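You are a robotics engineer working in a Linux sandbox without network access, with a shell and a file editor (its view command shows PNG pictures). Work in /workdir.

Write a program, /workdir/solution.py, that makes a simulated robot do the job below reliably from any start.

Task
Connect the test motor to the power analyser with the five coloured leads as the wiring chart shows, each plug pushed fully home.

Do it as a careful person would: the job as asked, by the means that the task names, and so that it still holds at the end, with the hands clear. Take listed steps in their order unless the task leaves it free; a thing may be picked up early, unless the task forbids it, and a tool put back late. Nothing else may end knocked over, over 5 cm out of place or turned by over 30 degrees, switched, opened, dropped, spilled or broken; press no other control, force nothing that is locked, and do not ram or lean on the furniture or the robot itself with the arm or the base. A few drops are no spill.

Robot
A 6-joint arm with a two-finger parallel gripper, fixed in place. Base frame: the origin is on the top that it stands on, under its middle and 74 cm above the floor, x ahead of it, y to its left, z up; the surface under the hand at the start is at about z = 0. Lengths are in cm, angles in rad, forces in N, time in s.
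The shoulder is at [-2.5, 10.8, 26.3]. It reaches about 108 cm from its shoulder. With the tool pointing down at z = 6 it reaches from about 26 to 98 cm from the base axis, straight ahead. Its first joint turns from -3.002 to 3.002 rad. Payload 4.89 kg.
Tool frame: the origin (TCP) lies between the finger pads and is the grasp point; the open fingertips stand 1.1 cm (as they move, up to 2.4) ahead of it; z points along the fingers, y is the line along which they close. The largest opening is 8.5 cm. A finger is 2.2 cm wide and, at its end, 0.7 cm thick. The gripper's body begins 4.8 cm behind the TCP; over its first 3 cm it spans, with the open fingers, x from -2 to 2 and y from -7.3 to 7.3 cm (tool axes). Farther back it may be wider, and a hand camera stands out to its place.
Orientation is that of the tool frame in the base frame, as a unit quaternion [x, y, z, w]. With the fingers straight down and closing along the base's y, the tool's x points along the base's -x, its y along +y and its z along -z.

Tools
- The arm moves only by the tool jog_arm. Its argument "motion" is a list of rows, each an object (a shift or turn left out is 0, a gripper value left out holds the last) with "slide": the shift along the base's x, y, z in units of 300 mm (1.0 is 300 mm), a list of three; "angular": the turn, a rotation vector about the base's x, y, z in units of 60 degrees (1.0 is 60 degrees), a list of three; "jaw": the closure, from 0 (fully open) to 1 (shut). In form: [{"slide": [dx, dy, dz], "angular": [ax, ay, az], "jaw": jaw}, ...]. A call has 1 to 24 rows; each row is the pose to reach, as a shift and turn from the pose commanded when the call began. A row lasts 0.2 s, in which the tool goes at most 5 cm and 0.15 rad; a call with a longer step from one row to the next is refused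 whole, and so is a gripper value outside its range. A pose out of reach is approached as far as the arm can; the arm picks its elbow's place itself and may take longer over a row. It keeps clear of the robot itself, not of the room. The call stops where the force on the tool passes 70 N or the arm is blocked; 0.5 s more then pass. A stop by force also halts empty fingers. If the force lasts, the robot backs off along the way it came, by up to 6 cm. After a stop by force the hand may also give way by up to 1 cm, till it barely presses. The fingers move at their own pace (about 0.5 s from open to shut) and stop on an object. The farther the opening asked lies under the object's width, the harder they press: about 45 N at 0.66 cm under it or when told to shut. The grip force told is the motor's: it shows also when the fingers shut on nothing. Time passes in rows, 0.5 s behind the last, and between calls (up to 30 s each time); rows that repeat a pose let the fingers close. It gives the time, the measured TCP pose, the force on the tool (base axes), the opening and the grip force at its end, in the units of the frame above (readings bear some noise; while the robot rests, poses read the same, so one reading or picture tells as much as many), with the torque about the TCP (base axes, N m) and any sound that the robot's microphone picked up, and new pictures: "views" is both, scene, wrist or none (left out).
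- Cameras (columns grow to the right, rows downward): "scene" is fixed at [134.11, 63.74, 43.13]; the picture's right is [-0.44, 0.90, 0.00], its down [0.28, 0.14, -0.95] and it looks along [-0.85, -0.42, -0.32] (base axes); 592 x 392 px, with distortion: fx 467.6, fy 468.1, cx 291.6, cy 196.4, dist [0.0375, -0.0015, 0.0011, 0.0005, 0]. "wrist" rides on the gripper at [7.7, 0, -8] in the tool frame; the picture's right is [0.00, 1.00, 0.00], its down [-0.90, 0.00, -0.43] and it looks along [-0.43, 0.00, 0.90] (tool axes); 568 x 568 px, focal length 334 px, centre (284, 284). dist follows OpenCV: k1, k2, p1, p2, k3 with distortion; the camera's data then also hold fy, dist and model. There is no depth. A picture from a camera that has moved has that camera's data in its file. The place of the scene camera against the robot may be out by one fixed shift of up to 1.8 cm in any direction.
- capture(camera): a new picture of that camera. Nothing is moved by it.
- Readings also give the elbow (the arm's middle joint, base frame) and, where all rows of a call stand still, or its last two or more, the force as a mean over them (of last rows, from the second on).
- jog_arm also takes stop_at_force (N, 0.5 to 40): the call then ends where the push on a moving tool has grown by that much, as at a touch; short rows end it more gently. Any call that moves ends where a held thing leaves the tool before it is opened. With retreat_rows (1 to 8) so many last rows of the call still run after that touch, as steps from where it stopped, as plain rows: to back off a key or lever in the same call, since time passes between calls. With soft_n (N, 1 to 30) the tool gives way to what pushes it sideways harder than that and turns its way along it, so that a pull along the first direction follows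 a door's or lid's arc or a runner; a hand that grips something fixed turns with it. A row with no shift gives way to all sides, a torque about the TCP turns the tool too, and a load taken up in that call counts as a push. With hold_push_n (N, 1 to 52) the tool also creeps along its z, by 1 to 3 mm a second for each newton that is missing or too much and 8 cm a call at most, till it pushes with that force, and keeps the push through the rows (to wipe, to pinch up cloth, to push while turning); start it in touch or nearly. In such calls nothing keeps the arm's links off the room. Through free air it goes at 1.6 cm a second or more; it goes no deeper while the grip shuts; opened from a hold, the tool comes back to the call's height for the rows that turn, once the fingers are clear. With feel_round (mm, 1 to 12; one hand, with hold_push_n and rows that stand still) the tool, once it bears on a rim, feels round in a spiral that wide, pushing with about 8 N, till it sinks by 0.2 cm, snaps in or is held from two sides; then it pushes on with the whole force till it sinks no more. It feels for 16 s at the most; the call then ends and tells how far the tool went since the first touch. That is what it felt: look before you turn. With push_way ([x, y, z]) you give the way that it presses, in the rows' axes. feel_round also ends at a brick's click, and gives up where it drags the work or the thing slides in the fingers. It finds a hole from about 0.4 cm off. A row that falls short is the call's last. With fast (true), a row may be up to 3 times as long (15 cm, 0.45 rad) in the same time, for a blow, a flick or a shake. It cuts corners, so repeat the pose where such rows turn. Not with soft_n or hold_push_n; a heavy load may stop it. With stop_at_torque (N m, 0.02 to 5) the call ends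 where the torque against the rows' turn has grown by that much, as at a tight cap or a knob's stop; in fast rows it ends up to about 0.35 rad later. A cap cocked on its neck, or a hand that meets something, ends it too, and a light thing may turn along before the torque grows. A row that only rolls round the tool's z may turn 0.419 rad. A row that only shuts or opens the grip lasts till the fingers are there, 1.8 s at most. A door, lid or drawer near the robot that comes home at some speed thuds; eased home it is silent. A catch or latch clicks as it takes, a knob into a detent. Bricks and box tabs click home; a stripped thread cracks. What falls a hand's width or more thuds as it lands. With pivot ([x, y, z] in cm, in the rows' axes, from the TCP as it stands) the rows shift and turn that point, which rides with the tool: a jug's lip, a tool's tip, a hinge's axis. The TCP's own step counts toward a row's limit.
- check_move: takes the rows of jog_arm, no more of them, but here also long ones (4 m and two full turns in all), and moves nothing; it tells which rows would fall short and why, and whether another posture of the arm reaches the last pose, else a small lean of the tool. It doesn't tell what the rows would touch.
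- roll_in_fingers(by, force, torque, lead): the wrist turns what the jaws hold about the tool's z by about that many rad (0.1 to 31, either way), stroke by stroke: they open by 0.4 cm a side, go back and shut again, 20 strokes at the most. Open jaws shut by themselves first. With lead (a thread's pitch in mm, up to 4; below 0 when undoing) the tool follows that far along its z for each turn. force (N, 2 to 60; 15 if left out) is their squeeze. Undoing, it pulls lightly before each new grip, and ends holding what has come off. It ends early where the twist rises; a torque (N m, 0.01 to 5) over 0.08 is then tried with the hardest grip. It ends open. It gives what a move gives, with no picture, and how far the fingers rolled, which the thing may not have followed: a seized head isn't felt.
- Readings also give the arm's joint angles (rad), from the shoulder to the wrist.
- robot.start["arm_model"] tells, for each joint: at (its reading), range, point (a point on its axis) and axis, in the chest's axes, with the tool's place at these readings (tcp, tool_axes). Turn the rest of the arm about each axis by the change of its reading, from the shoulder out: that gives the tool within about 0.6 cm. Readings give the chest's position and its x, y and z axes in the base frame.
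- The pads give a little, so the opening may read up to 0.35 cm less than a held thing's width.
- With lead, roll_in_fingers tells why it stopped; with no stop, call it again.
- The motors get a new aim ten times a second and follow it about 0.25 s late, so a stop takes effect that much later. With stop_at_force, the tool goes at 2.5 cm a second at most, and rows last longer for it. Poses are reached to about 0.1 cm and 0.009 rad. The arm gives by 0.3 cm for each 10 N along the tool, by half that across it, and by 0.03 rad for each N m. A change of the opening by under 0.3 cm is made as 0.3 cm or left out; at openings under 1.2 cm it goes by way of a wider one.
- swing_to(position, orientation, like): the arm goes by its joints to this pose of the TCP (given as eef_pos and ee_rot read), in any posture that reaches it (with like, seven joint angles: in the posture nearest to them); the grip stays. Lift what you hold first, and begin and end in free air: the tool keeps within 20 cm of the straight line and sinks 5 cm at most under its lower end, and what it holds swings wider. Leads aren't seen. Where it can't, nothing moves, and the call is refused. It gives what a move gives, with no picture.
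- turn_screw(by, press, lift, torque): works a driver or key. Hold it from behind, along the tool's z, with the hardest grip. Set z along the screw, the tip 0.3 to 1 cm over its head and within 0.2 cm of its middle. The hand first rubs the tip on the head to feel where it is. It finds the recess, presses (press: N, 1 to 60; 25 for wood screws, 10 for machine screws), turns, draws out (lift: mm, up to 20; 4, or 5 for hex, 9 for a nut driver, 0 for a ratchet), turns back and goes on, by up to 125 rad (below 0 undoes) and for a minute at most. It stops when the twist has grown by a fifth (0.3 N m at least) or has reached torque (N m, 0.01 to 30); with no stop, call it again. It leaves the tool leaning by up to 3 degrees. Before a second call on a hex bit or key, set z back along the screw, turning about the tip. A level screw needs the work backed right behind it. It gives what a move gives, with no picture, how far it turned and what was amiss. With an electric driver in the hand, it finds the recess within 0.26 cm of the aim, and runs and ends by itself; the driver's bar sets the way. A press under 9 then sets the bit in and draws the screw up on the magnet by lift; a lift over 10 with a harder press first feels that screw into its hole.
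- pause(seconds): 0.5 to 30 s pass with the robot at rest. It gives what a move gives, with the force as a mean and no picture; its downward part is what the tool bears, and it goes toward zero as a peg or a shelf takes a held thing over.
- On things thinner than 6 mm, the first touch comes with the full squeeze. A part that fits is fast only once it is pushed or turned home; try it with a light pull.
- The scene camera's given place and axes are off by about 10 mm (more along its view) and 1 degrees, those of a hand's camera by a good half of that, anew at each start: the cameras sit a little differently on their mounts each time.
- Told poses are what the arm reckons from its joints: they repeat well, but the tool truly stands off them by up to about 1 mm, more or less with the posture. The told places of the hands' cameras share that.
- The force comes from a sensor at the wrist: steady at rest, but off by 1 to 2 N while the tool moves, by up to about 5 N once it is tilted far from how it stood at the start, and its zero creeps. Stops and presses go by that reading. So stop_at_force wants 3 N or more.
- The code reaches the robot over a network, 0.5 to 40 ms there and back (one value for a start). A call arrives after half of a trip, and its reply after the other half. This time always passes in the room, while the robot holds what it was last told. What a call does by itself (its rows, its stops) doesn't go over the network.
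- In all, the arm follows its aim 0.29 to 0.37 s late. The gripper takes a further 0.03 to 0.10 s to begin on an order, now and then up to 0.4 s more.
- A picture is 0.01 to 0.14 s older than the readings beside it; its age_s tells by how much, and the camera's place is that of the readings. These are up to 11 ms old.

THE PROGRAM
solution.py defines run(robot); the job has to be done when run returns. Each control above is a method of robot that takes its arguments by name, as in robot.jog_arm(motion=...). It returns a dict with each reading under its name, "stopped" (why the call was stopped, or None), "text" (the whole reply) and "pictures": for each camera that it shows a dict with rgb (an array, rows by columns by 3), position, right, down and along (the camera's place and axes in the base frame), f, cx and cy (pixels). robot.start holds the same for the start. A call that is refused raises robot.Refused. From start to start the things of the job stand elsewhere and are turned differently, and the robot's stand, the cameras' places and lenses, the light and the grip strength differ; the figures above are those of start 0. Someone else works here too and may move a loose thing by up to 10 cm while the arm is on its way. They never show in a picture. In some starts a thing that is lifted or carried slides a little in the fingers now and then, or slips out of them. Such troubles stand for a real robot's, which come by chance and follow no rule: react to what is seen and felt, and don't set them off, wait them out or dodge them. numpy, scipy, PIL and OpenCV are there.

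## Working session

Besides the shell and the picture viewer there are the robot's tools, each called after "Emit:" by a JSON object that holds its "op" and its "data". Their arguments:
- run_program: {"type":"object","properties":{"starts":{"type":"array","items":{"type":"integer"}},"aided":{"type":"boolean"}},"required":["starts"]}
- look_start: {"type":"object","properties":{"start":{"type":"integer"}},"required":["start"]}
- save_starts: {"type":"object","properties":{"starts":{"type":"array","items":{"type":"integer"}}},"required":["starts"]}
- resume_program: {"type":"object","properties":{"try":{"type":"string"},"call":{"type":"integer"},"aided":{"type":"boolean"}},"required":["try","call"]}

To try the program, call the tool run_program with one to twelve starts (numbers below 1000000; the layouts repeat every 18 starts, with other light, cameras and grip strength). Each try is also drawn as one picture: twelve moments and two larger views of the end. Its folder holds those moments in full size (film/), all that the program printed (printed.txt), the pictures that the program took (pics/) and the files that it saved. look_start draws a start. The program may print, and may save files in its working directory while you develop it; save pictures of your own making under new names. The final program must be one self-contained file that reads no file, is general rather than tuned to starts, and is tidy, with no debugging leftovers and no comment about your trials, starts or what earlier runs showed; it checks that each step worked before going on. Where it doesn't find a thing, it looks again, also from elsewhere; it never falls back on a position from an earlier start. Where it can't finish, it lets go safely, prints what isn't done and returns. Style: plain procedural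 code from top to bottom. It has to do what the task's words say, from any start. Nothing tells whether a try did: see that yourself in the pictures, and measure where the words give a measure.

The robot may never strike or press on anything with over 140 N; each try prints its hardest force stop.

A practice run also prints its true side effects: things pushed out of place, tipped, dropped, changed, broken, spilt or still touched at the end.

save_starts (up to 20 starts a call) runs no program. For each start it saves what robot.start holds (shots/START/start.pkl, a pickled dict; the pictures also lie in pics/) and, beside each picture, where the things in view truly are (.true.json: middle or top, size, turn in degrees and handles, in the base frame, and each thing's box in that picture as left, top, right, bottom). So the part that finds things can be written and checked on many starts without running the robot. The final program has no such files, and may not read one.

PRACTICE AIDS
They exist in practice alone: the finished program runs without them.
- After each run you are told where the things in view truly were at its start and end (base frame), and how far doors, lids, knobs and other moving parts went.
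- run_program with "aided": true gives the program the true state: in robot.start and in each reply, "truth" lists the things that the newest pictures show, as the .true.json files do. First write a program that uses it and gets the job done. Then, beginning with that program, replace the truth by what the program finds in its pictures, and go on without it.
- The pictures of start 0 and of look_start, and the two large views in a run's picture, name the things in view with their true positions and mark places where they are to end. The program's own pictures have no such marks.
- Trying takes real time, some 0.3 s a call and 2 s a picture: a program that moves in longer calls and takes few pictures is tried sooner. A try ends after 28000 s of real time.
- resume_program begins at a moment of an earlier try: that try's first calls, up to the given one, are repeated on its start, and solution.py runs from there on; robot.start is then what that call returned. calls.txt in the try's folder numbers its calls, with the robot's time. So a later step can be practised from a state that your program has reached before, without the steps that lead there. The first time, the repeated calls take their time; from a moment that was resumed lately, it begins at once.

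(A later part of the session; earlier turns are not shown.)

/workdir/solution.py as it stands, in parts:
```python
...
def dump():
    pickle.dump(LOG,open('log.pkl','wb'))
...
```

```bash
cd /workdir; mkdir -p src; cat > src/a_head.py <<'E'
"""Wire the test motor to the power analyser with the five coloured leads.

Lengths are in cm, angles in rad.  A hand pose is [x, y, z, heading, lean]: the TCP, the
direction in which a held pin points, and how far the fingers lean that way from straight
down.  A plug pose is [x, y, z, heading, pitch] of the middle of its body.
"""
import cv2
import numpy as np
from scipy.optimize import least_squares
from scipy.spatial.transform import Rotation

# The wiring chart, and the socket labels from left to right as one faces each panel.
CHART = {"yellow": ("U", "A"), "green": ("V", "B"), "red": ("W", "C"),
         "blue": ("N", "COM"), "black": ("FRAME", "GUARD")}
MOTOR_LABELS = ("U", "V", "W", "N", "FRAME")
ANALYSER_LABELS = ("GUARD", "COM", "A", "B", "C")

SOCKET_PITCH, SOCKET_HEIGHT = 3.6, 4.5
BODY_HALF, BODY_RADIUS, PIN_LENGTH, PIN_RADIUS, LYING_HEIGHT = 1.7, 0.67, 1.6, 0.2, 0.65
CAMERA_IN_TOOL = np.array([7.7, 0.0, -8.0])
CAMERA_AXES_IN_TOOL = np.array([[0, -0.9026, -0.4305], [1, 0, 0], [0, -0.4305, 0.9026]])
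UP = np.array([0.0, 0.0, 1.0])


# ---------------------------------------------------------------- geometry

def wrap(angle):
    return (angle + np.pi) % (2 * np.pi) - np.pi


def unit(v):
    return v / np.maximum(np.linalg.norm(v, axis=-1, keepdims=True), 1e-9)


def direction(heading, pitch=0.0):
    heading, pitch = np.broadcast_arrays(heading, pitch)
    return np.stack([np.cos(heading) * np.cos(pitch), np.sin(heading) * np.cos(pitch), np.sin(pitch)], -1)


def tool_axes(heading, lean):
    x, z = -direction(heading, lean), direction(heading, lean - np.pi / 2)
    return np.column_stack([x, np.cross(z, x), z])


def camera(view, mount):
    """Place and axes of the hand camera, corrected by the calibrated mount."""
    place = view["tcp"] + view["tool"] @ (CAMERA_IN_TOOL + mount[:3])
    return place, view["tool"] @ CAMERA_AXES_IN_TOOL @ Rotation.from_rotvec(mount[3:]).as_matrix()


def project(view, mount, points):
    place, axes = camera(view, mount)
    local = (points - place) @ axes
    return local[..., :2] / np.maximum(local[..., 2:], 0.1) * view["f"] + view["centre"]


def on_level(view, mount, pixels, height):
    """Where the rays through these pixels meet a level plane."""
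    place, axes = camera(view, mount)
    flat = (np.asarray(pixels, float) - view["centre"]) / view["f"]
    rays = np.concatenate([flat, np.ones_like(flat[..., :1])], -1) @ axes.T
    return place + rays * ((height - place[2]) / np.minimum(rays[..., 2:], -1e-3))


def sample(image, pixels):
    grid = pixels.reshape(-1, pixels.shape[-2], 2).astype(np.float32)
    return cv2.remap(image, grid[..., 0], grid[..., 1], cv2.INTER_LINEAR).reshape(pixels.shape[:-1] + image.shape[2:])


def peaks(image, size, least):
    """Pixels of the local maxima, strongest first."""
    rows, cols = np.nonzero((image >= cv2.dilate(image, np.ones((size, size)))) & (image > least))
    return np.column_stack([cols, rows])[np.argsort(-image[rows, cols])]


def ramp(value, low, high):
    return np.clip((value - low) / (high - low), 0, 1)


def make_view(reply):
    picture = reply["pictures"]["wrist"]
    axes = np.column_stack([picture["right"], picture["down"], picture["along"]])
    rgb = picture["rgb"].astype(np.float32)
    rows, cols = np.indices(rgb.shape[:2])
    gap = max(reply["width"] / 2 - 0.8, 0) * picture["f"] / 12
    clear = (rows < 308) | ((np.abs(cols - picture["cx"]) < gap) & (rows < 510))
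    return {"rgb": rgb, "grey": rgb.mean(2), "f": picture["f"], "clear": clear.astype(np.float32),
            "centre": np.array([picture["cx"], picture["cy"]]), "tcp": np.array(reply["eef_pos"], float),
            "tool": Rotation.from_matrix(axes @ CAMERA_AXES_IN_TOOL.T).as_matrix(), "masks": {}}

E
cat > src/c_plugs.py <<'E'

# ---------------------------------------------------------------- seeing plugs

def colour_mask(view, colour):
    """How much each pixel looks like a lead of this colour, from 0 to 1."""
    if not view["masks"]:
        r, g, b = cv2.split(cv2.GaussianBlur(view["rgb"], (0, 0), 0.6))
        masks = {"yellow": ramp((np.minimum(r, 1.25 * g) - b) / (r + 12), 0.40, 0.62),
                 "red": ramp((r - np.maximum(g, b)) / (r + 12), 0.30, 0.58),
                 "green": ramp((g - np.maximum(r, 0.8 * b)) / (g + 12), 0.08, 0.28),
                 "blue": ramp((b - np.maximum(r, g)) / (b + 12), 0.08, 0.28)}
        bright = np.maximum(np.maximum(r, g), b)
        around = cv2.medianBlur(cv2.morphologyEx(bright.astype(np.uint8), cv2.MORPH_CLOSE, np.ones((61, 61))), 31)
        masks["black"] = ramp(bright / (around + 5.0), 0.50, 0.28) * (1 - np.max(list(masks.values()), 0))
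        view["masks"] = {name: mask.astype(np.float32) for name, mask in masks.items()}
    return view["masks"][colour]


def outline(poses, place, margin):
    """Points just inside and just outside each plug's silhouette: [poses, points, 3] twice."""
    axis = direction(poses[:, 3], poses[:, 4])[:, None]
    sight = unit(poses[:, None, :3] - place)
    side = unit(np.cross(axis, sight))
    facing = np.sum(axis * sight, -1, keepdims=True)
    onward = np.cross(axis, side) * np.where(facing >= 0, 1, -1)
    marks = [(t, s * BODY_RADIUS, 0, 0, s) for t in np.linspace(-1.5, 1.5, 8) for s in (-1, 1)]
    marks += [(-BODY_HALF - t, s * (0.45 - 0.15 * t), 0, 0, s) for t in (0.55, 0.85) for s in (-1, 1)]
    marks += [(BODY_HALF, s * BODY_RADIUS * c, BODY_RADIUS * np.sqrt(1 - c * c), 1, 0)
              for c in (0.45, 0.6, 0.75) for s in (-1, 1)]
    marks += [(-BODY_HALF, s * BODY_RADIUS * c, -BODY_RADIUS * np.sqrt(1 - c * c), -1, 0)
              for c in (0.8, 0.9) for s in (-1, 1)]
    along, across, round_, out_along, out_across = np.array(marks).T[:, None, :, None]
    edge = poses[:, None, :3] + along * axis + across * side + round_ * onward
    normal = out_along * unit(axis - facing * sight) + out_across * side
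    return edge - margin * normal, edge + margin * normal


def plug_score(view, mount, colour, poses, margin):
    """How well plugs at these poses explain the picture, from about 0 to 1."""
    mask = colour_mask(view, colour)
    place = camera(view, mount)[0]
    inner, outer = (project(view, mount, p) for p in outline(poses, place, margin))
    axis = direction(poses[:, 3], poses[:, 4])[:, None]
    spine = project(view, mount, poses[:, None, :3] + np.linspace(-2.9, 1.4, 10)[:, None] * axis)
    pin = project(view, mount, poses[:, None, :3] + np.array([[2.7], [2.9], [3.1]]) * axis)
    edges = np.mean((sample(mask, inner) - sample(mask, outer)) * sample(view["clear"], inner), 1)
    filled = np.mean(sample(mask, spine) * sample(view["clear"], spine), 1)
    ended = 1 - np.mean(sample(mask, pin), 1) * (colour != "yellow")
    return 0.7 * edges + 0.3 * filled * (0.5 + 0.5 * ended)


def climb(score, start, spread, rounds=10, crowd=160):
    """Cross-entropy search; score(candidates, share of the way still to go) is maximised."""
    rng = np.random.default_rng(0)
    best, spread = np.array(start, float), np.array(spread, float)
    noise = rng.normal(size=(crowd, len(best))) * spread
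    for i in range(rounds):
        tried = best + noise
        elite = tried[np.argsort(-score(tried, 1 - i / (rounds - 1)))[:crowd // 8]]
        noise = rng.normal(size=(crowd, len(elite))) @ (elite - 0.7 * elite.mean(0) - 0.3 * best) * 1.15 / np.sqrt(len(elite))
        best = elite.mean(0)
    return best, score(best[None], 0.0)[0]


def margin_for(view, mount, point, coarse):
    pixel = np.linalg.norm(point[:3] - camera(view, mount)[0]) / view["f"]
    return min(max(1.5 * pixel, 0.09) + 0.2 * coarse, 0.32)


def find_plugs(view, mount, colour, height=LYING_HEIGHT):
    """All level plugs of one colour in a picture, as (score, pose), best first."""
    mask = colour_mask(view, colour) * view["clear"]
    scale = view["f"] / max(camera(view, mount)[0][2] - height, 8) * 0.8
    blobs = cv2.GaussianBlur(mask, (0, 0), 0.45 * scale) - cv2.GaussianBlur(mask, (0, 0), 1.5 * scale)
    turns, shifts = np.meshgrid(np.radians(np.arange(0, 360, 10)), np.linspace(-1.6, 1.6, 9))
    found = []
    for pixel in peaks(blobs, int(1.2 * scale) | 1, 0.15)[:40]:
        point = on_level(view, mount, pixel, height)
        if np.linalg.norm(point - view["tcp"]) > 100 or any(np.linalg.norm(point - p[:3]) < 0.8 for _, p in found):
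            continue
        poses = np.column_stack([point + shifts.reshape(-1, 1) * direction(turns.ravel()), turns.ravel(), 0 * turns.ravel()])
        scores = plug_score(view, mount, colour, poses, 0.32)
        if scores.max() < 0.4:
            continue
        first = poses[scores.argmax()]
        for start in (first, first + [0, 0, 0, np.pi, 0]):
            pose, score = climb(lambda p, coarse: plug_score(view, mount, colour, p, margin_for(view, mount, point, coarse)),
                                start, [0.25, 0.25, 0, 0.1, 0], rounds=7, crowd=80)
            found.append((score, pose))
    kept = []
    for score, pose in sorted(found, key=lambda f: -f[0]):
        offsets = [pose[:3] - p[:3] for _, p in kept]
        if score > 0.45 and all(np.linalg.norm(np.cross(d, direction(p[3]))) > 1.0 or np.linalg.norm(d) > 3.0
                                for d, (_, p) in zip(offsets, kept)):
            kept.append((score, pose))
    return kept

E
cat > t3.py <<'E'
import pickle,json,time,glob
exec(open('src/a_head.py').read()+open('src/c_plugs.py').read())
np.set_printoptions(suppress=True,linewidth=200,precision=2)
for s in range(18):
    r=pickle.load(open(f'shots/{s}/start.pkl','rb'));v=make_view(r)
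    T=json.load(open(f'shots/{s}/pics/000_wrist.true.json'))['things']
    t0=time.time();o=''
    for c in CHART:
        tr=[t for t in T if t['name']==c+' plug']
        n=sum(sample(v['clear'],project(v,np.zeros(6),np.array([[t['centre']]])))[0,0]>.5 for t in tr)
        o+=f' |{c[:3]}{n}'
        for sc,p in find_plugs(v,np.zeros(6),c):
            e=[(np.linalg.norm(p[:2]-t['centre'][:2]),np.degrees(wrap(p[3]-np.radians(t['yaw']+90)))) for t in tr]
            e=min(e) if e else (99,0)
            o+=f' {sc:.2f}'+(f'(FP)' if e[0]>2 else f'(A{e[1]:.0f})' if abs(e[1])>8 else '')
    print(s,round(time.time()-t0,1),o)
E
python3 t3.py
```

```text
0 0.8  |yel2 0.95 0.92 0.46(FP) |gre0 |red1 0.97 |blu2 0.95 0.95 |bla0 0.61(FP) 0.56(FP) 0.55(FP) 0.53(FP) 0.51(FP) 0.49(A-8) 0.48(FP) 0.47(FP) 0.45(FP)
1 0.7  |yel2 0.91 0.89 0.48(FP) 0.48(FP) 0.45(FP) |gre2 0.92 0.91 |red2 0.98 0.98 0.49(FP) |blu1 0.99 0.52 |bla2 0.94 0.87 0.61(FP) 0.59(FP) 0.59(FP) 0.53(FP) 0.52(FP) 0.49(FP) 0.46(FP) 0.46(FP) 0.46(FP)
2 0.6  |yel2 0.91 0.75 0.49(FP) 0.48(FP) 0.47(FP) 0.47(FP) |gre2 0.96 0.93 0.57(FP) 0.50(FP) |red0 |blu2 0.91 0.79 |bla0 0.63(FP) 0.59(FP) 0.55(FP) 0.53(FP) 0.50(FP) 0.45(FP) 0.45(FP)
3 0.6  |yel2 0.97 0.94 0.45(FP) |gre0 |red1 0.98 0.50 |blu2 0.98 0.97 |bla0 0.54(FP) 0.49(FP) 0.48(FP)
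4 0.5  |yel2 0.95(A158) 0.95(A-180) |gre0 |red1 0.81 |blu2 0.95 0.89 |bla0 0.83(FP) 0.63(FP) 0.58(FP) 0.58(FP) 0.57(FP) 0.57(FP) 0.56(FP) 0.55(FP) 0.54(FP) 0.53(FP) 0.53(FP) 0.52(FP) 0.45(FP) 0.45(FP)
5 0.5  |yel2 0.86 0.85 |gre2 0.79 0.77 |red2 0.95 0.93 |blu2 0.95 0.94 |bla2 0.90 0.89 0.52(FP) 0.46(FP) 0.46(FP)
6 0.4  |yel2 0.78 0.78 |gre2 0.89 0.76 |red2 0.74 0.72 |blu2 0.60(FP) |bla2 0.79 0.71 0.65(FP) 0.58(FP) 0.56(FP) 0.48(FP) 0.47(FP) 0.45(FP)
7 0.6  |yel2 0.90 0.85 |gre0 |red2 0.94 0.93 |blu0 |bla2 0.94 0.91 0.61(FP) 0.58(FP) 0.57(FP) 0.56(FP) 0.55(FP) 0.53(FP) 0.52(FP) 0.49(FP) 0.48(FP) 0.47(FP)
8 0.2  |yel0 |gre0 |red0 |blu1 0.96 0.48(FP) |bla0 0.61(FP)
9 0.4  |yel0 |gre0 |red0 |blu0 |bla0 0.74(FP) 0.72(FP) 0.67(FP) 0.66(FP) 0.64(FP) 0.63(FP) 0.61(FP) 0.60(FP) 0.60(FP) 0.59(FP) 0.55(FP) 0.55(FP) 0.54(FP) 0.54(FP) 0.51(FP) 0.50(FP) 0.49(FP) 0.48(FP) 0.47(FP) 0.46(FP) 0.46(FP) 0.45(FP) 0.45(FP)
10 0.4  |yel2 0.84 0.81 0.46(FP) |gre2 0.87 0.84 |red2 0.91 0.91 |blu2 0.97 0.96 |bla2 0.88 0.81 0.59(FP) 0.56(FP) 0.56(FP) 0.52(FP)
11 1.1  |yel2 0.90 0.89 0.71(FP) 0.54(FP) 0.46(FP) |gre0 0.75(FP) 0.57(FP) |red2 0.87 0.86 0.86(FP) 0.86(FP) 0.61(FP) 0.60(FP) 0.59(FP) 0.58(FP) 0.58(FP) 0.57(FP) 0.57(FP) |blu0 0.71(FP) 0.58(FP) 0.57(FP) 0.57(FP) 0.57(FP) 0.56(FP) 0.56(FP) |bla2 0.86(FP) 0.86 0.80(FP) 0.77(FP) 0.75(FP) 0.68(FP) 0.67(FP) 0.65(FP) 0.62(FP) 0.62(FP) 0.61(FP) 0.59(FP) 0.59(FP) 0.59(FP) 0.59(FP) 0.58(FP) 0.58(FP) 0.57(FP) 0.56(FP) 0.56(FP) 0.55(FP) 0.54(FP) 0.54(FP) 0.54(FP) 0.54(FP) 0.53(FP) 0.53(FP) 0.48(FP) 0.48(FP)
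12 0.5  |yel1 0.85 0.49(FP) 0.49(FP) 0.48(FP) |gre1 0.83 |red0 |blu2 0.98 0.98 |bla0 0.53(FP) 0.53(FP) 0.52(FP) 0.49(FP) 0.49(FP) 0.48(FP) 0.45(FP)
13 0.5  |yel1 |gre0 |red0 0.49(FP) |blu1 0.90 0.60(FP) 0.60(FP) 0.46(FP) |bla0 0.83(FP) 0.75(FP) 0.64(FP) 0.64(FP) 0.62(FP) 0.61(FP) 0.55(FP) 0.55(FP) 0.50(FP) 0.50(FP)
14 0.6  |yel2 0.90 0.88 0.46(FP) 0.45(FP) |gre2 0.95 0.94 |red2 0.97 0.64 |blu2 1.00 0.99 |bla0 0.53(FP) 0.52(FP) 0.49(FP) 0.48(FP) 0.47(FP) 0.45(FP)
15 0.2  |yel0 |gre0 0.54(FP) 0.49(FP) |red0 |blu2 0.97 0.96 0.82(FP) 0.69(FP) 0.63(FP) |bla0 0.56(FP)
16 0.8  |yel2 0.98 0.93 0.54(FP) 0.48(FP) 0.48(FP) 0.45(FP) 0.45(FP) |gre2 0.97 0.95 |red2 0.99 0.99 0.46(FP) |blu0 0.70(FP) 0.61(FP) |bla2 0.97 0.92 0.86(FP) 0.84(FP) 0.67(FP) 0.61(FP) 0.61(FP) 0.61(FP) 0.60(FP) 0.59(FP) 0.58(FP) 0.56(FP) 0.55(FP) 0.55(FP) 0.53(FP) 0.52(FP) 0.52(FP) 0.49(FP) 0.45(FP)
17 0.4  |yel2 0.89 0.85 |gre0 |red2 0.96 0.94 |blu2 1.00 |bla2 0.97 0.95 0.46(FP)
```

```bash
cd /workdir; cat > src/b_move.py <<'E'

# ---------------------------------------------------------------- moving

def base_turn(job, point):
    """Angle of the arm's first joint when the hand hangs over this point."""
    reach = point[:2] - job["axis"]
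    return np.arctan2(reach[1], reach[0]) - np.arcsin(min(WRIST_OFFSET / np.linalg.norm(reach), 1))


def wrist_heading(job, point, heading):
    """The heading, give or take whole turns, that the wrist can take over this point."""
    turn = base_turn(job, point)
    return turn + np.clip(wrap(heading - turn), -WRIST_RANGE, WRIST_RANGE)


def take_reading(job, reply):
    axes = Rotation.from_quat(reply["ee_rot"]).as_matrix()
    near = reply["joint angles"][0] - reply["joint angles"][-1]
    heading = near + wrap(np.arctan2(-axes[0, 1], axes[1, 1]) - near)
    job["reply"], job["axes"] = reply, axes
    job["pose"] = np.array([*reply["eef_pos"], heading, np.arcsin(axes[:, 2] @ direction(heading))])


def jaw_for(opening):
    return float(np.clip(1 - opening / 8.5, 0, 1))


def move(job, poses, opening=None, settle=0, step=4.5, look=False, **options):
    """Go through the hand poses in straight lines; returns a view if asked to look."""
    path, last = [], job["pose"]
    for pose in poses:
        pose = np.array(pose, float)
        pose[3] = wrist_heading(job, pose, pose[3])
        change = pose - last
        rows = int(np.ceil(max(np.linalg.norm(change[:3]) / step, np.hypot(*change[3:]) / 0.135, 1)))
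        path += [last + change * (i + 1) / rows for i in range(rows)]
        last = pose
    path += [last] * settle
    while path:
        part, path = path[:24], path[24:]
        motion = [{"slide": ((p[:3] - job["pose"][:3]) / 30).tolist(),
                   "angular": (Rotation.from_matrix(tool_axes(*p[3:]) @ job["axes"].T).as_rotvec() * 3 / np.pi).tolist()}
                  for p in part]
        if opening is not None:
            motion[0]["jaw"] = jaw_for(opening)
        if look and not path:
            options["views"] = "wrist"
        take_reading(job, job["robot"].jog_arm(motion=motion, **options))
        if job["reply"]["stopped"]:
            break
    if look:
        return make_view(job["reply"] if job["reply"].get("pictures") else
                         {**job["reply"], "pictures": job["robot"].capture(camera="wrist")["pictures"]})
    return None


def look_from(job, *poses, opening=None):
    return move(job, poses, opening=opening, settle=2, look=True)

E
sed -i 's/^UP = /WRIST_OFFSET, WRIST_RANGE = 12.7, 2.95\nUP = /' src/a_head.py
cat > src/d_panels.py <<'E'

# ---------------------------------------------------------------- seeing sockets

def ring_match(view, mount, centre, heading, reach):
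    """Best fit of a socket's white ring within reach of a point on a panel: (score, point)."""
    per_cm, rightward = 20, direction(heading - np.pi / 2)
    half = int((reach + 1.15) * per_cm)
    steps = np.arange(-half, half + 1) / per_cm
    patch = sample(view["grey"], project(view, mount, centre + steps[None, :, None] * rightward + steps[:, None, None] * UP))
    radius = np.hypot(*np.meshgrid(*[np.arange(-23, 24) / per_cm] * 2))
    ring = ramp(radius, 0.38, 0.52) - 0.6 * ramp(radius, 0.83, 0.97) - 0.5 * ramp(radius, 0.3, 0.15)
    match = cv2.matchTemplate(patch, ring.astype(np.float32), cv2.TM_CCOEFF_NORMED, mask=(radius < 1.15).astype(np.float32))
    match = np.nan_to_num(match, nan=0, posinf=0, neginf=0)
    inner = match[1:-1, 1:-1]
    i, j = np.add(np.unravel_index(inner.argmax(), inner.shape), 1)
    fine = [np.clip(0.5 * (a - c) / min(a - 2 * b + c, -1e-6), -1, 1) for a, b, c in (match[i - 1:i + 2, j], match[i, j - 1:j + 2])]
    rise, shift = (np.array([i, j]) + fine - (len(match) - 1) / 2) / per_cm
    return match[i, j], centre + shift * rightward + rise * UP


def row_sockets(row):
    """The five socket mouths, left to right, of a row [x, y, z, heading]."""
    return row[:3] + np.arange(-2, 3)[:, None] * SOCKET_PITCH * direction(row[3] - np.pi / 2)


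def find_rows(view, mount, heading):
    """Rows of five sockets in a picture taken from roughly in front of them."""
    grey = np.log(view["grey"] + 10)
    holes = (cv2.GaussianBlur(grey, (0, 0), 4.0) - cv2.GaussianBlur(grey, (0, 0), 1.6)) * view["clear"]
    rings = []
    for point in on_level(view, mount, peaks(holes, 7, 0.05)[:900], SOCKET_HEIGHT):
        if np.linalg.norm(point - view["tcp"]) < 55:
            score, centre = ring_match(view, mount, point, heading, 0.25)
            if score > 0.62:
                rings.append((score, on_level(view, mount, project(view, mount, centre), SOCKET_HEIGHT)))
    points, rows = np.array([point for _, point in rings]), []
    for i, j in np.ndindex(len(rings), len(rings)):
        span = points[j] - points[i]
        row = np.array([*(points[i] + points[j]) / 2, np.arctan2(span[1], span[0]) + np.pi / 2])
        if abs(np.linalg.norm(span) - 4 * SOCKET_PITCH) < 1.2 and np.cos(row[3] - heading) > 0.6:
            gaps = np.linalg.norm(row_sockets(row)[:, None] - points, axis=2)
            if np.sum(gaps.min(1) < 0.7) == 5:
                rows.append((sum(rings[k][0] for k in gaps.argmin(1)), row))
    kept = []
    for _, row in sorted(rows, key=lambda r: -r[0]):
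        if all(np.linalg.norm(row[:3] - other[:3]) > 12 for other in kept):
            kept.append(row)
    return kept


def fit_rows(views, mount, rows, reach):
    """Fit the socket rows and the camera's mount to the rings in all these views together."""
    seen = []
    for view in views:
        for r, row in enumerate(rows):
            for k, socket in enumerate(row_sockets(row)):
                rim = project(view, mount, socket + np.array([[1, 1, 1], [-1, 1, -1], [1, -1, -1], [-1, -1, 1]]) * 0.7)
                if sample(view["clear"], rim).min() > 0.9:
                    score, centre = ring_match(view, mount, socket, row[3], reach)
                    if score > 0.72:
                        seen.append((view, r, k, project(view, mount, centre)))

    def errors(x):
        sockets = [row_sockets(row) for row in x[6:].reshape(-1, 4)]
        misses = [project(view, x[:6], sockets[r][k]) - pixel for view, r, k, pixel in seen]
        return np.concatenate(misses + [x[:3] / 1.0, x[3:6] / 0.02, (x[8::4] - SOCKET_HEIGHT) / 1.0])

    fit = least_squares(errors, np.concatenate([mount, *rows]), loss="soft_l1", x_scale="jac")
    return fit.x[:6], list(fit.x[6:].reshape(-1, 4)), len(seen), np.sqrt(np.mean(fit.fun[:2 * len(seen)] ** 2))


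def display_greenness(view, mount, row):
    """The analyser has a green display over its sockets; the motor has none."""
    r, g, b = sample(view["rgb"], project(view, mount, row_sockets(row) + 4.3 * UP)).T
    return np.median((g - b) / (g + 10) + (g - r) / (g + 10))


def facing_pose(point, heading, back, height, lean):
    return np.array([*(point - back * direction(heading))[:2], height, heading, lean])


def guess_front(job, view):
    """Middle and mean heading of the plugs in a picture: the leads lie in front of the panels."""
    poses = np.array([pose for colour in CHART for score, pose in find_plugs(view, job["mount"], colour)[:2]
                      if score > 0.68 and has_pin(view, job["mount"], pose)])
    if len(poses) < 4:
        return None
    mean = direction(poses[:, 3]).mean(0)
    return np.median(poses[:, :3], 0), np.arctan2(mean[1], mean[0])


def has_pin(view, mount, pose):
    axis = direction(pose[3], pose[4])
    spots = pose[:3] + np.linspace(2.2, 3.1, 4)[:, None, None] * axis + np.linspace(-0.25, 0.25, 5)[:, None] * direction(pose[3] + np.pi / 2)
    r, g, b = np.moveaxis(sample(view["rgb"], project(view, mount, spots)), -1, 0)
    beside = pose[:3] + 2.8 * axis + np.array([[-1.0], [-0.8], [0.8], [1.0]]) * direction(pose[3] + np.pi / 2)
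    r0, g0, b0 = np.median(sample(view["rgb"], project(view, mount, beside)), 0)
    warmth = (np.minimum(r, 1.25 * g) - b) / (r + 12) - (min(r0, 1.25 * g0) - b0) / (r0 + 12)
    return np.mean(warmth.max(1)) > 0.04


def find_panels(job):
    """Find both socket rows and calibrate the hand camera on them."""
    move(job, [[*job["pose"][:2], 52, *job["pose"][3:]]], opening=8.5)
    for over in ([55, 0], [55, 25], [55, -25], [75, 0], [40, 0]):
        front = guess_front(job, look_from(job, [*over, 52, 0, -0.2]))
        if front is None:
            continue
        middle, heading = front
        move(job, [facing_pose(middle, heading, 8, 52, 0.2)])
        for aside, back in ((0, 8), (0, 14), (8, 10), (-8, 10), (0, 2)):
            view = look_from(job, facing_pose(middle + aside * direction(heading - np.pi / 2), heading, back, 24, 0.45))
            rows = find_rows(view, job["mount"], heading)[:2]
            if len(rows) == 2 and calibrate(job, view, rows):
                return True
        move(job, [[*job["pose"][:2], 52, *job["pose"][3:]]])
    return False


def calibrate(job, first, rows):
    rows.sort(key=lambda row: display_greenness(first, job["mount"], row))
    views = [first]
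    mount, rows, _, _ = fit_rows(views, job["mount"], rows, 0.6)
    for row, other in (rows, rows[::-1]):
        inward = np.sign((other - row)[:3] @ direction(row[3] + np.pi / 2))
        for turn, back, height, lean in ((0.8, 12, 14, 0.1), (0, 7, 8, 0.17), (0, 14, 10, 0.6), (-0.8, 12, 12, 0.35)):
            point = row[:3] - 3 * abs(turn) * direction(row[3])
            views.append(look_from(job, facing_pose(point, row[3] + inward * turn, back, height, lean)))
        mount, rows, _, _ = fit_rows(views, mount, rows, 1.0)
    mount, rows, count, error = fit_rows(views, mount, rows, 0.3)
    print("calib", mount.round(3), np.round(rows, 3).tolist(), count, round(error, 2), [round(float(display_greenness(first, mount, r)), 2) for r in rows])
    if count < 25 or error > 1.5:
        return False
    job["mount"], job["rows"] = mount, rows
    job["sockets"] = {label: (socket, row[3]) for row, labels in zip(rows, (MOTOR_LABELS, ANALYSER_LABELS))
                      for label, socket in zip(labels, row_sockets(row))}
    return True

E
cat > src/z_dev.py <<'E'

import pickle as _pk
_run = run
class _Rec:
    def __init__(s, robot):
        s._r = robot; s.start = robot.start; s.Refused = robot.Refused; s.log = []; s.n = 0
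    def __getattr__(s, name):
        f = getattr(s._r, name)
        def call(**kw):
            import sys
            r = f(**kw)
            if name != "check_move": s.n += 1
            fr = sys._getframe(1); st = []
            while fr and len(st) < 4:
                st.append(fr.f_code.co_name); fr = fr.f_back
            d = {k: v for k, v in r.items()}
            d["call"] = (name, kw); d["n"] = s.n; d["stack"] = st
            if d.get("pictures"):
                d["pictures"] = {c: {**p, "rgb": cv2.imencode(".png", p["rgb"])[1]} for c, p in d["pictures"].items()}
            s.log.append(d)
            return r
        return call
def run(robot):
    rec = _Rec(robot)
    globals()["REC"] = rec
    try:
        _run(rec)
    finally:
        j = {k: v for k, v in globals().get("JOB", {}).items() if k not in ("robot", "reply", "views")}
        _pk.dump({"log": rec.log, "job": j}, open("log.pkl", "wb"))
E
cat > src/e_main.py <<'E'

def run(robot):
    job = {"robot": robot, "mount": np.zeros(6), "axis": np.array(robot.start["arm_model"]["point"][0][:2])}
    globals()["JOB"] = job
    take_reading(job, robot.start)
    if not find_panels(job):
        print("no panels")
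        return
    mid = (job["rows"][0] + job["rows"][1]) / 2
    look_from(job, facing_pose(mid[:3], job["rows"][0][3], 14, 42, -0.15))
E
cat src/a_head.py src/b_move.py src/c_plugs.py src/d_panels.py src/e_main.py src/z_dev.py > solution.py
cat > t4.py <<'E'
import pickle,time
exec(open('solution.py').read())
L=pickle.load(open('runs/003_start0/log.pkl','rb'))
v=make_view(L[1]);t=time.time();rows=find_rows(v,np.zeros(6),-1.4);print(rows,time.time()-t)
print([display_greenness(v,np.zeros(6),r) for r in rows])
print(fit_rows([make_view(r) for r in L[:6]],np.zeros(6),rows,1.0),time.time()-t)
print([ring_match(make_view(L[3]),np.zeros(6),s,-1.57,1)[0] for r in rows for s in row_sockets(r)])
print(guess_front({'mount':np.zeros(6)},make_view(L[0])))
E
python3 t4.py
```

```text
[array([72.06081886, 16.42441327,  4.5       ,  4.69541349]), array([46.17019395, 16.86296073,  4.5       ,  4.69451132])] 0.5290398597717285
[np.float32(-0.005437698), np.float32(0.26562083)]
(array([ 0.32036681, -0.00639574, -0.22130302,  0.00046605, -0.00125486,
       -0.01149938]), [array([71.99249376, 16.91717372,  4.40813951,  4.71479552]), array([45.96267797, 16.91466795,  4.43695467,  4.71427371])], 32, np.float64(0.14333505800558602)) 0.7392210960388184
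[np.float32(0.0), np.float32(0.0), np.float32(0.0), np.float32(0.0), np.float32(0.0), np.float32(0.34516647), np.float32(0.8760037), np.float32(0.8851927), np.float32(0.88426745), np.float32(0.31124082)]
(array([59.063316  , 28.33621991,  0.65      ]), np.float64(-1.5469648612097164))
```

Emit:
{"op": "run_program", "data": {"starts": [0,1,2,3,4,5,6,7,8]}}

```text
start 0: the program ran to its end; ended at 34 s after 13 calls; force stops 0; side effects: none; picture: runs/004_start0/film.png
truly, at the start (base frame, cm): yellow lead middle [46.6, 40.7, 0.3]; yellow plug middle [49.8, 28.5, 0.6], turned -179.0 degrees; yellow plug middle [43.8, 28.4, 0.6], turned -179.0 degrees; green lead middle [79.6, 39.8, 0.4]; green plug middle [86.6, 29.0, 0.6], turned -158.0 degrees; green plug middle [81.2, 27.6, 0.6], turned -162.0 degrees; red lead middle [55.2, 40.6, 0.3]; red plug middle [62.3, 30.1, 0.6], turned -159.0 degrees; red plug middle [56.7, 28.0, 0.6], turned -159.0 degrees; blue lead middle [31.8, 36.6, 0.3]; blue plug middle [33.1, 24.0, 0.6], turned 172.0 degrees; blue plug middle [27.2, 24.8, 0.6], turned 172.0 degrees; black lead middle [76.9, 40.7, 0.5]; black plug middle [74.1, 28.1, 0.7], turned 154.0 degrees; black plug middle [68.8, 31.4, 0.6], turned 155.0 degrees
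truly, at the end (base frame, cm): yellow lead middle [46.6, 40.7, 0.3]; yellow plug middle [49.8, 28.5, 0.6], turned -179.0 degrees; yellow plug middle [43.8, 28.4, 0.6], turned -179.0 degrees; green lead middle [79.6, 39.8, 0.4]; green plug middle [86.6, 29.0, 0.6], turned -158.0 degrees; green plug middle [81.2, 27.6, 0.6], turned -162.0 degrees; red lead middle [55.2, 40.6, 0.3]; red plug middle [62.3, 30.1, 0.6], turned -159.0 degrees; red plug middle [56.7, 28.0, 0.6], turned -159.0 degrees; blue lead middle [31.8, 36.6, 0.3]; blue plug middle [33.1, 24.0, 0.6], turned 172.0 degrees; blue plug middle [27.2, 24.8, 0.6], turned 172.0 degrees; black lead middle [76.9, 40.7, 0.5]; black plug middle [74.1, 28.1, 0.7], turned 154.0 degrees; black plug middle [68.8, 31.4, 0.6], turned 155.0 degrees
calib [ 0.219  0.514 -0.383  0.005 -0.    -0.009] [[72.518, 17.04, 4.545, 4.712], [46.526, 17.034, 4.541, 4.712]] 36 0.1 [0.02, 0.29]

start 1: the program ran to its end; ended at 33 s after 13 calls; force stops 0; side effects: none; picture: runs/004_start1/film.png
truly, at the start (base frame, cm): yellow lead middle [47.2, 38.2, 0.4]; yellow plug middle [46.0, 25.6, 0.6], turned 165.0 degrees; yellow plug middle [41.9, 27.1, 0.6], turned 167.0 degrees; green lead middle [83.1, 33.2, 0.3]; green plug middle [86.4, 20.9, 0.6], turned -179.0 degrees; green plug middle [80.4, 20.8, 0.6], turned -179.0 degrees; red lead middle [53.3, 40.7, 0.4]; red plug middle [58.7, 28.3, 0.6], turned -165.0 degrees; red plug middle [52.8, 29.3, 0.6], turned -164.0 degrees; blue lead middle [20.0, 35.5, 0.3]; blue plug middle [23.8, 23.5, 0.6], turned -176.0 degrees; blue plug middle [17.8, 23.0, 0.6], turned -176.0 degrees; black lead middle [71.7, 34.6, 0.3]; black plug middle [71.9,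 21.9, 0.6], turned 167.0 degrees; black plug middle [66.0, 23.2, 0.6], turned 167.0 degrees; wiring chart middle [45.7, -14.0, 20.8], turned 167.0 degrees
truly, at the end (base frame, cm): yellow lead middle [47.2, 38.2, 0.4]; yellow plug middle [46.0, 25.6, 0.6], turned 165.0 degrees; yellow plug middle [41.9, 27.1, 0.6], turned 167.0 degrees; green lead middle [83.1, 33.2, 0.3]; green plug middle [86.4, 20.9, 0.6], turned -179.0 degrees; green plug middle [80.4, 20.8, 0.6], turned -179.0 degrees; red lead middle [53.3, 40.7, 0.4]; red plug middle [58.7, 28.3, 0.6], turned -165.0 degrees; red plug middle [52.8, 29.3, 0.6], turned -164.0 degrees; blue lead middle [20.0, 35.5, 0.3]; blue plug middle [23.8, 23.5, 0.6], turned -176.0 degrees; blue plug middle [17.8, 23.0, 0.6], turned -176.0 degrees; black lead middle [71.7, 34.6, 0.3]; black plug middle [71.9, 21.9, 0.6], turned 167.0 degrees; black plug middle [66.0, 23.2, 0.6], turned 167.0 degrees
calib [ 0.398  0.16  -0.301 -0.009  0.008  0.003] [[67.395, 17.085, 4.561, -1.571], [41.411, 17.049, 4.561, -1.571]] 38 0.1 [0.0, 0.27]

start 2: the program ran to its end; ended at 40 s after 16 calls; force stops 0; side effects: none; picture: runs/004_start2/film.png
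truly, at the start (base frame, cm): yellow lead middle [42.3, 41.6, 0.3]; yellow plug middle [48.4, 30.6, 0.6], turned -165.0 degrees; yellow plug middle [42.6, 29.0, 0.6], turned -165.0 degrees; green lead middle [84.8, 49.4, 0.1]; green plug middle [85.4, 36.8, 0.6], turned 169.0 degrees; green plug middle [79.5, 38.0, 0.7], turned 169.0 degrees; red lead middle [53.4, 37.3, 0.3]; red plug middle [60.2, 26.6, 0.6], turned -161.0 degrees; red plug middle [54.5, 24.7, 0.6], turned -161.0 degrees; blue lead middle [30.5, 30.1, 0.3]; blue plug middle [27.5, 17.8, 0.6], turned 153.0 degrees; blue plug middle [22.2, 20.6, 0.6], turned 153.0 degrees; black lead middle [77.6, 39.4, 0.3]; black plug middle [79.1, 26.5, 0.6], turned 149.0 degrees; black plug middle [74.0, 29.6, 0.6], turned 149.0 degrees
truly, at the end (base frame, cm): yellow lead middle [42.3, 41.6, 0.3]; yellow plug middle [48.4, 30.6, 0.6], turned -165.0 degrees; yellow plug middle [42.6, 29.0, 0.6], turned -165.0 degrees; green lead middle [84.8, 49.4, 0.1]; green plug middle [85.4, 36.8, 0.6], turned 169.0 degrees; green plug middle [79.5, 38.0, 0.7], turned 169.0 degrees; red lead middle [53.4, 37.3, 0.3]; red plug middle [60.2, 26.6, 0.6], turned -161.0 degrees; red plug middle [54.5, 24.7, 0.6], turned -161.0 degrees; blue lead middle [30.5, 30.1, 0.3]; blue plug middle [27.5, 17.8, 0.6], turned 153.0 degrees; blue plug middle [22.2, 20.6, 0.6], turned 153.0 degrees; black lead middle [77.6, 39.4, 0.3]; black plug middle [79.1, 26.5, 0.6], turned 149.0 degrees; black plug middle [74.0, 29.6, 0.6], turned 149.0 degrees
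calib [ 0.324  0.077  0.315 -0.007 -0.003 -0.002] [[72.523, 17.026, 4.539, -1.571], [46.53, 17.009, 4.546, 4.713]] 38 0.14 [0.03, 0.31]

start 3: the program ran to its end; ended at 55 s after 21 calls; force stops 0; side effects: none; picture: runs/004_start3/film.png
truly, at the start (base frame, cm): yellow lead middle [38.3, 38.9, 0.3]; yellow plug middle [45.9, 28.8, 0.6], turned -157.0 degrees; yellow plug middle [40.3, 26.4, 0.6], turned -157.0 degrees; green lead middle [91.4, 32.4, 0.3]; green plug middle [89.1, 19.9, 0.6], turned 156.0 degrees; green plug middle [83.6, 22.4, 0.6], turned 156.0 degrees; red lead middle [56.0, 48.0, 0.3]; red plug middle [53.8, 35.6, 0.6], turned 156.0 degrees; red plug middle [48.3, 38.0, 0.6], turned 156.0 degrees; blue lead middle [22.9, 34.1, 0.3]; blue plug middle [25.1, 21.6, 0.6], turned 176.0 degrees; blue plug middle [19.1, 22.0, 0.6], turned 176.0 degrees; black lead middle [68.8, 39.9, 0.3]; black plug middle [75.3, 29.1, 0.6], turned -162.0 degrees; black plug middle [69.6, 27.3, 0.6], turned -162.0 degrees
truly, at the end (base frame, cm): yellow lead middle [38.3, 38.9, 0.3]; yellow plug middle [45.9, 28.8, 0.6], turned -157.0 degrees; yellow plug middle [40.3, 26.4, 0.6], turned -157.0 degrees; green lead middle [91.4, 32.4, 0.3]; green plug middle [89.1, 19.9, 0.6], turned 156.0 degrees; green plug middle [83.6, 22.4, 0.6], turned 156.0 degrees; red lead middle [56.0, 48.0, 0.3]; red plug middle [53.8, 35.6, 0.6], turned 156.0 degrees; red plug middle [48.3, 38.0, 0.6], turned 156.0 degrees; blue lead middle [22.9, 34.1, 0.3]; blue plug middle [25.1, 21.6, 0.6], turned 176.0 degrees; blue plug middle [19.1, 22.0, 0.6], turned 176.0 degrees; black lead middle [68.8, 39.9, 0.3]; black plug middle [75.3, 29.1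, 0.6], turned -162.0 degrees; black plug middle [69.6, 27.3, 0.6], turned -162.0 degrees
calib [-0.299 -0.456 -0.098  0.006  0.002  0.008] [[67.567, 21.963, 4.58, -1.572], [41.56, 21.988, 4.568, -1.572]] 38 0.1 [0.07, 0.32]

start 4: the program ran to its end; ended at 35 s after 14 calls; force stops 0; side effects: none; picture: runs/004_start4/film.png
truly, at the start (base frame, cm): yellow lead middle [46.7, 38.5, 1.7]; yellow plug middle [51.9, 28.0, 0.7], turned 50.0 degrees; yellow plug middle [47.4, 25.8, 0.6], turned 6.0 degrees; green lead middle [88.4, 40.9, 0.3]; green plug middle [92.0, 28.7, 0.6], turned -177.0 degrees; green plug middle [86.0, 28.4, 0.6], turned -177.0 degrees; red lead middle [64.3, 39.6, 0.5]; red plug middle [62.2, 26.1, 0.6], turned 163.0 degrees; red plug middle [57.6, 30.3, 0.6], turned 165.0 degrees; blue lead middle [45.0, 33.7, 0.4]; blue plug middle [40.2, 22.0, 0.6], turned 145.0 degrees; blue plug middle [35.4, 25.5, 0.6], turned 143.0 degrees; black lead middle [68.2, 40.3, 0.4]; black plug middle [76.1, 30.8, 0.6], turned -153.0 degrees; black plug middle [71.2, 27.9, 0.6], turned -156.0 degrees; wiring chart middle [51.7, -14.6, 20.8], turned 175.0 degrees
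truly, at the end (base frame, cm): yellow lead middle [46.7, 38.5, 1.7]; yellow plug middle [51.9, 28.0, 0.7], turned 50.0 degrees; yellow plug middle [47.4, 25.8, 0.6], turned 6.0 degrees; green lead middle [88.4, 40.9, 0.3]; green plug middle [92.0, 28.7, 0.6], turned -177.0 degrees; green plug middle [86.0, 28.4, 0.6], turned -177.0 degrees; red lead middle [64.3, 39.6, 0.5]; red plug middle [62.2, 26.1, 0.6], turned 163.0 degrees; red plug middle [57.6, 30.3, 0.6], turned 165.0 degrees; blue lead middle [45.0, 33.7, 0.4]; blue plug middle [40.2, 22.0, 0.6], turned 145.0 degrees; blue plug middle [35.4, 25.5, 0.6], turned 143.0 degrees; black lead middle [68.2, 40.3, 0.4]; black plug middle [76.1, 30.8, 0.6], turned -153.0 degrees; black plug middle [71.2, 27.9, 0.6], turned -156.0 degrees
calib [-0.474 -0.243 -0.119  0.003  0.005 -0.   ] [[72.533, 17.039, 4.509, 4.711], [46.532, 17.032, 4.493, 4.71]] 38 0.13 [0.03, 0.26]

start 5: the program ran to its end; ended at 38 s after 16 calls; force stops 0; side effects: none; picture: runs/004_start5/film.png
truly, at the start (base frame, cm): yellow lead middle [43.8, 35.0, 0.3]; yellow plug middle [46.9, 22.7, 0.6], turned -180.0 degrees; yellow plug middle [40.9, 22.7, 0.6], turned -180.0 degrees; green lead middle [83.3, 31.5, 0.3]; green plug middle [89.6, 20.6, 0.6], turned -166.0 degrees; green plug middle [83.9, 18.8, 0.6], turned -163.0 degrees; red lead middle [53.2, 29.8, 0.3]; red plug middle [60.1, 19.2, 0.6], turned -160.0 degrees; red plug middle [54.4, 17.2, 0.6], turned -160.0 degrees; blue lead middle [25.7, 28.3, 0.3]; blue plug middle [30.1, 16.5, 0.6], turned -174.0 degrees; blue plug middle [24.2, 15.8, 0.6], turned -173.0 degrees; black lead middle [79.5, 34.7, 0.4]; black plug middle [75.8, 22.6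, 0.7], turned 153.0 degrees; black plug middle [70.7, 25.6, 0.6], turned 149.0 degrees
truly, at the end (base frame, cm): yellow lead middle [43.8, 35.0, 0.3]; yellow plug middle [46.9, 22.7, 0.6], turned -180.0 degrees; yellow plug middle [40.9, 22.7, 0.6], turned -180.0 degrees; green lead middle [83.3, 31.5, 0.3]; green plug middle [89.6, 20.6, 0.6], turned -166.0 degrees; green plug middle [83.9, 18.8, 0.6], turned -163.0 degrees; red lead middle [53.2, 29.8, 0.3]; red plug middle [60.1, 19.2, 0.6], turned -160.0 degrees; red plug middle [54.4, 17.2, 0.6], turned -160.0 degrees; blue lead middle [25.7, 28.3, 0.3]; blue plug middle [30.1, 16.5, 0.6], turned -174.0 degrees; blue plug middle [24.2, 15.8, 0.6], turned -173.0 degrees; black lead middle [79.5, 34.7, 0.4]; black plug middle [75.8, 22.6, 0.7], turned 153.0 degrees; black plug middle [70.7, 25.6, 0.6], turned 149.0 degrees
calib [ 0.662  0.533 -0.557  0.002  0.01   0.006] [[72.477, 12.097, 4.544, -1.569], [46.472, 12.068, 4.57, -1.57]] 39 0.13 [0.01, 0.26]

start 6: the program ran to its end; ended at 38 s after 15 calls; force stops 0; side effects: none; picture: runs/004_start6/film.png
truly, at the start (base frame, cm): yellow lead middle [77.9, -39.8, 0.3]; yellow plug middle [71.3, -29.0, 0.6], turned 18.0 degrees; yellow plug middle [77.0, -27.2, 0.6], turned 18.0 degrees; green lead middle [44.6, -47.9, 0.2]; green plug middle [40.2, -36.0, 0.7], turned 7.0 degrees; green plug middle [46.2, -35.4, 0.6], turned 7.0 degrees; red lead middle [59.2, -34.8, 0.3]; red plug middle [55.2, -22.8, 0.6], turned 5.0 degrees; red plug middle [61.2, -22.3, 0.6], turned 5.0 degrees; blue lead middle [89.0, -39.0, 0.3]; blue plug middle [86.0, -26.8, 0.6], turned 0.0 degrees; blue plug middle [92.0, -26.8, 0.6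], turned 0.0 degrees; black lead middle [40.4, -35.0, 0.3]; black plug middle [41.3, -22.4, 0.6], turned -18.0 degrees; black plug middle [47.0, -24.2, 0.6], turned -18.0 degrees
truly, at the end (base frame, cm): yellow lead middle [77.9, -39.8, 0.3]; yellow plug middle [71.3, -29.0, 0.6], turned 18.0 degrees; yellow plug middle [77.0, -27.2, 0.6], turned 18.0 degrees; green lead middle [44.6, -47.9, 0.2]; green plug middle [40.2, -36.0, 0.7], turned 7.0 degrees; green plug middle [46.2, -35.4, 0.6], turned 7.0 degrees; red lead middle [59.2, -34.8, 0.3]; red plug middle [55.2, -22.8, 0.6], turned 5.0 degrees; red plug middle [61.2, -22.3, 0.6], turned 5.0 degrees; blue lead middle [89.0, -39.0, 0.3]; blue plug middle [86.0, -26.8, 0.6], turned 0.0 degrees; blue plug middle [92.0, -26.8, 0.6], turned 0.0 degrees; black lead middle [40.4, -35.0, 0.3]; black plug middle [41.3, -22.4, 0.6], turned -18.0 degrees; black plug middle [47.0, -24.2, 0.6], turned -18.0 degrees
calib [-0.031 -0.012  0.446  0.007  0.01   0.002] [[47.524, -17.034, 4.637, 1.571], [73.507, -17.015, 4.612, 1.572]] 38 0.12 [0.01, 0.27]

start 7: the program ran to its end; ended at 35 s after 14 calls; force stops 0; side effects: none; picture: runs/004_start7/film.png
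truly, at the start (base frame, cm): yellow lead middle [39.9, 38.0, 0.3]; yellow plug middle [40.9, 25.4, 0.6], turned 171.0 degrees; yellow plug middle [35.0, 26.3, 0.6], turned 171.0 degrees; green lead middle [81.6, 30.1, 0.3]; green plug middle [77.2, 18.2, 0.6], turned 146.0 degrees; green plug middle [72.2, 21.6, 0.6], turned 146.0 degrees; red lead middle [48.6, 40.0, 0.3]; red plug middle [52.1, 27.9, 0.6], turned -178.0 degrees; red plug middle [46.1, 27.6, 0.6], turned -178.0 degrees; blue lead middle [20.3, 25.2, 0.3]; blue plug middle [16.7, 13.1, 0.6], turned 150.0 degrees; blue plug middle [11.5, 16.2, 0.6], turned 150.0 degrees; black lead middle [69.1, 42.8, 0.3]; black plug middle [66.0, 30.6, 0.6], turned 152.0 degrees; black plug middle [60.7, 33.4, 0.6], turned 152.0 degrees
truly, at the end (base frame, cm): yellow lead middle [39.9, 38.0, 0.3]; yellow plug middle [40.9, 25.4, 0.6], turned 171.0 degrees; yellow plug middle [35.0, 26.3, 0.6], turned 171.0 degrees; green lead middle [81.6, 30.1, 0.3]; green plug middle [77.2, 18.2, 0.6], turned 146.0 degrees; green plug middle [72.2, 21.6, 0.6], turned 146.0 degrees; red lead middle [48.6, 40.0, 0.3]; red plug middle [52.1, 27.9, 0.6], turned -178.0 degrees; red plug middle [46.1, 27.6, 0.6], turned -178.0 degrees; blue lead middle [20.3, 25.2, 0.3]; blue plug middle [16.7, 13.1, 0.6], turned 150.0 degrees; blue plug middle [11.5, 16.2, 0.6], turned 150.0 degrees; black lead middle [69.1, 42.8, 0.3]; black plug middle [66.0, 30.6, 0.6], turned 152.0 degrees; black plug middle [60.7, 33.4, 0.6], turned 152.0 degrees
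calib [ 0.422 -0.901 -0.356 -0.005  0.007  0.009] [[62.563, 17.052, 4.297, -1.573], [36.542, 17.081, 4.285, -1.571]] 34 0.2 [0.02, 0.3]

start 8: the program ran to its end; ended at 34 s after 13 calls; force stops 0; side effects: none; picture: runs/004_start8/film.png
truly, at the start (base frame, cm): yellow lead middle [40.2, 31.3, 0.3]; yellow plug middle [46.1, 21.4, 0.6], turned -148.0 degrees; yellow plug middle [41.0, 18.3, 0.6], turned -148.0 degrees; green lead middle [88.1, 29.7, 0.3]; green plug middle [89.7, 17.2, 0.6], turned 173.0 degrees; green plug middle [83.7, 17.9, 0.6], turned 173.0 degrees; red lead middle [51.4, 29.6, 0.3]; red plug middle [57.9, 18.8, 0.6], turned -163.0 degrees; red plug middle [52.2, 17.0, 0.6], turned -163.0 degrees; blue lead middle [34.0, 38.9, 0.3]; blue plug middle [36.0, 26.4, 0.6], turned 175.0 degrees; blue plug middle [30.0, 26.9, 0.6], turned 175.0 degrees; black lead middle [62.5, 30.9, 0.3]; black plug middle [68.2, 19.6, 0.6], turned -167.0 degrees; black plug middle [62.3, 18.2, 0.6], turned -167.0 degrees
truly, at the end (base frame, cm): yellow lead middle [40.2, 31.3, 0.3]; yellow plug middle [46.1, 21.4, 0.6], turned -148.0 degrees; yellow plug middle [41.0, 18.3, 0.6], turned -148.0 degrees; green lead middle [88.1, 29.7, 0.3]; green plug middle [89.7, 17.2, 0.6], turned 173.0 degrees; green plug middle [83.7, 17.9, 0.6], turned 173.0 degrees; red lead middle [51.4, 29.6, 0.3]; red plug middle [57.9, 18.8, 0.6], turned -163.0 degrees; red plug middle [52.2, 17.0, 0.6], turned -163.0 degrees; blue lead middle [34.0, 38.9, 0.3]; blue plug middle [36.0, 26.4, 0.6], turned 175.0 degrees; blue plug middle [30.0, 26.9, 0.6], turned 175.0 degrees; black lead middle [62.5, 30.9, 0.3]; black plug middle [68.2,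 19.6, 0.6], turned -167.0 degrees; black plug middle [62.3, 18.2, 0.6], turned -167.0 degrees
calib [ 0.623  0.236 -0.636 -0.003  0.007  0.003] [[67.462, 11.982, 4.567, -1.572], [41.467, 11.995, 4.572, -1.572]] 39 0.12 [0.04, 0.31]
```

```bash
cd /workdir; ls runs
```

```text
002_start9
003_start0
004_start0
004_start1
004_start2
004_start3
004_start4
004_start5
004_start6
004_start7
004_start8
```

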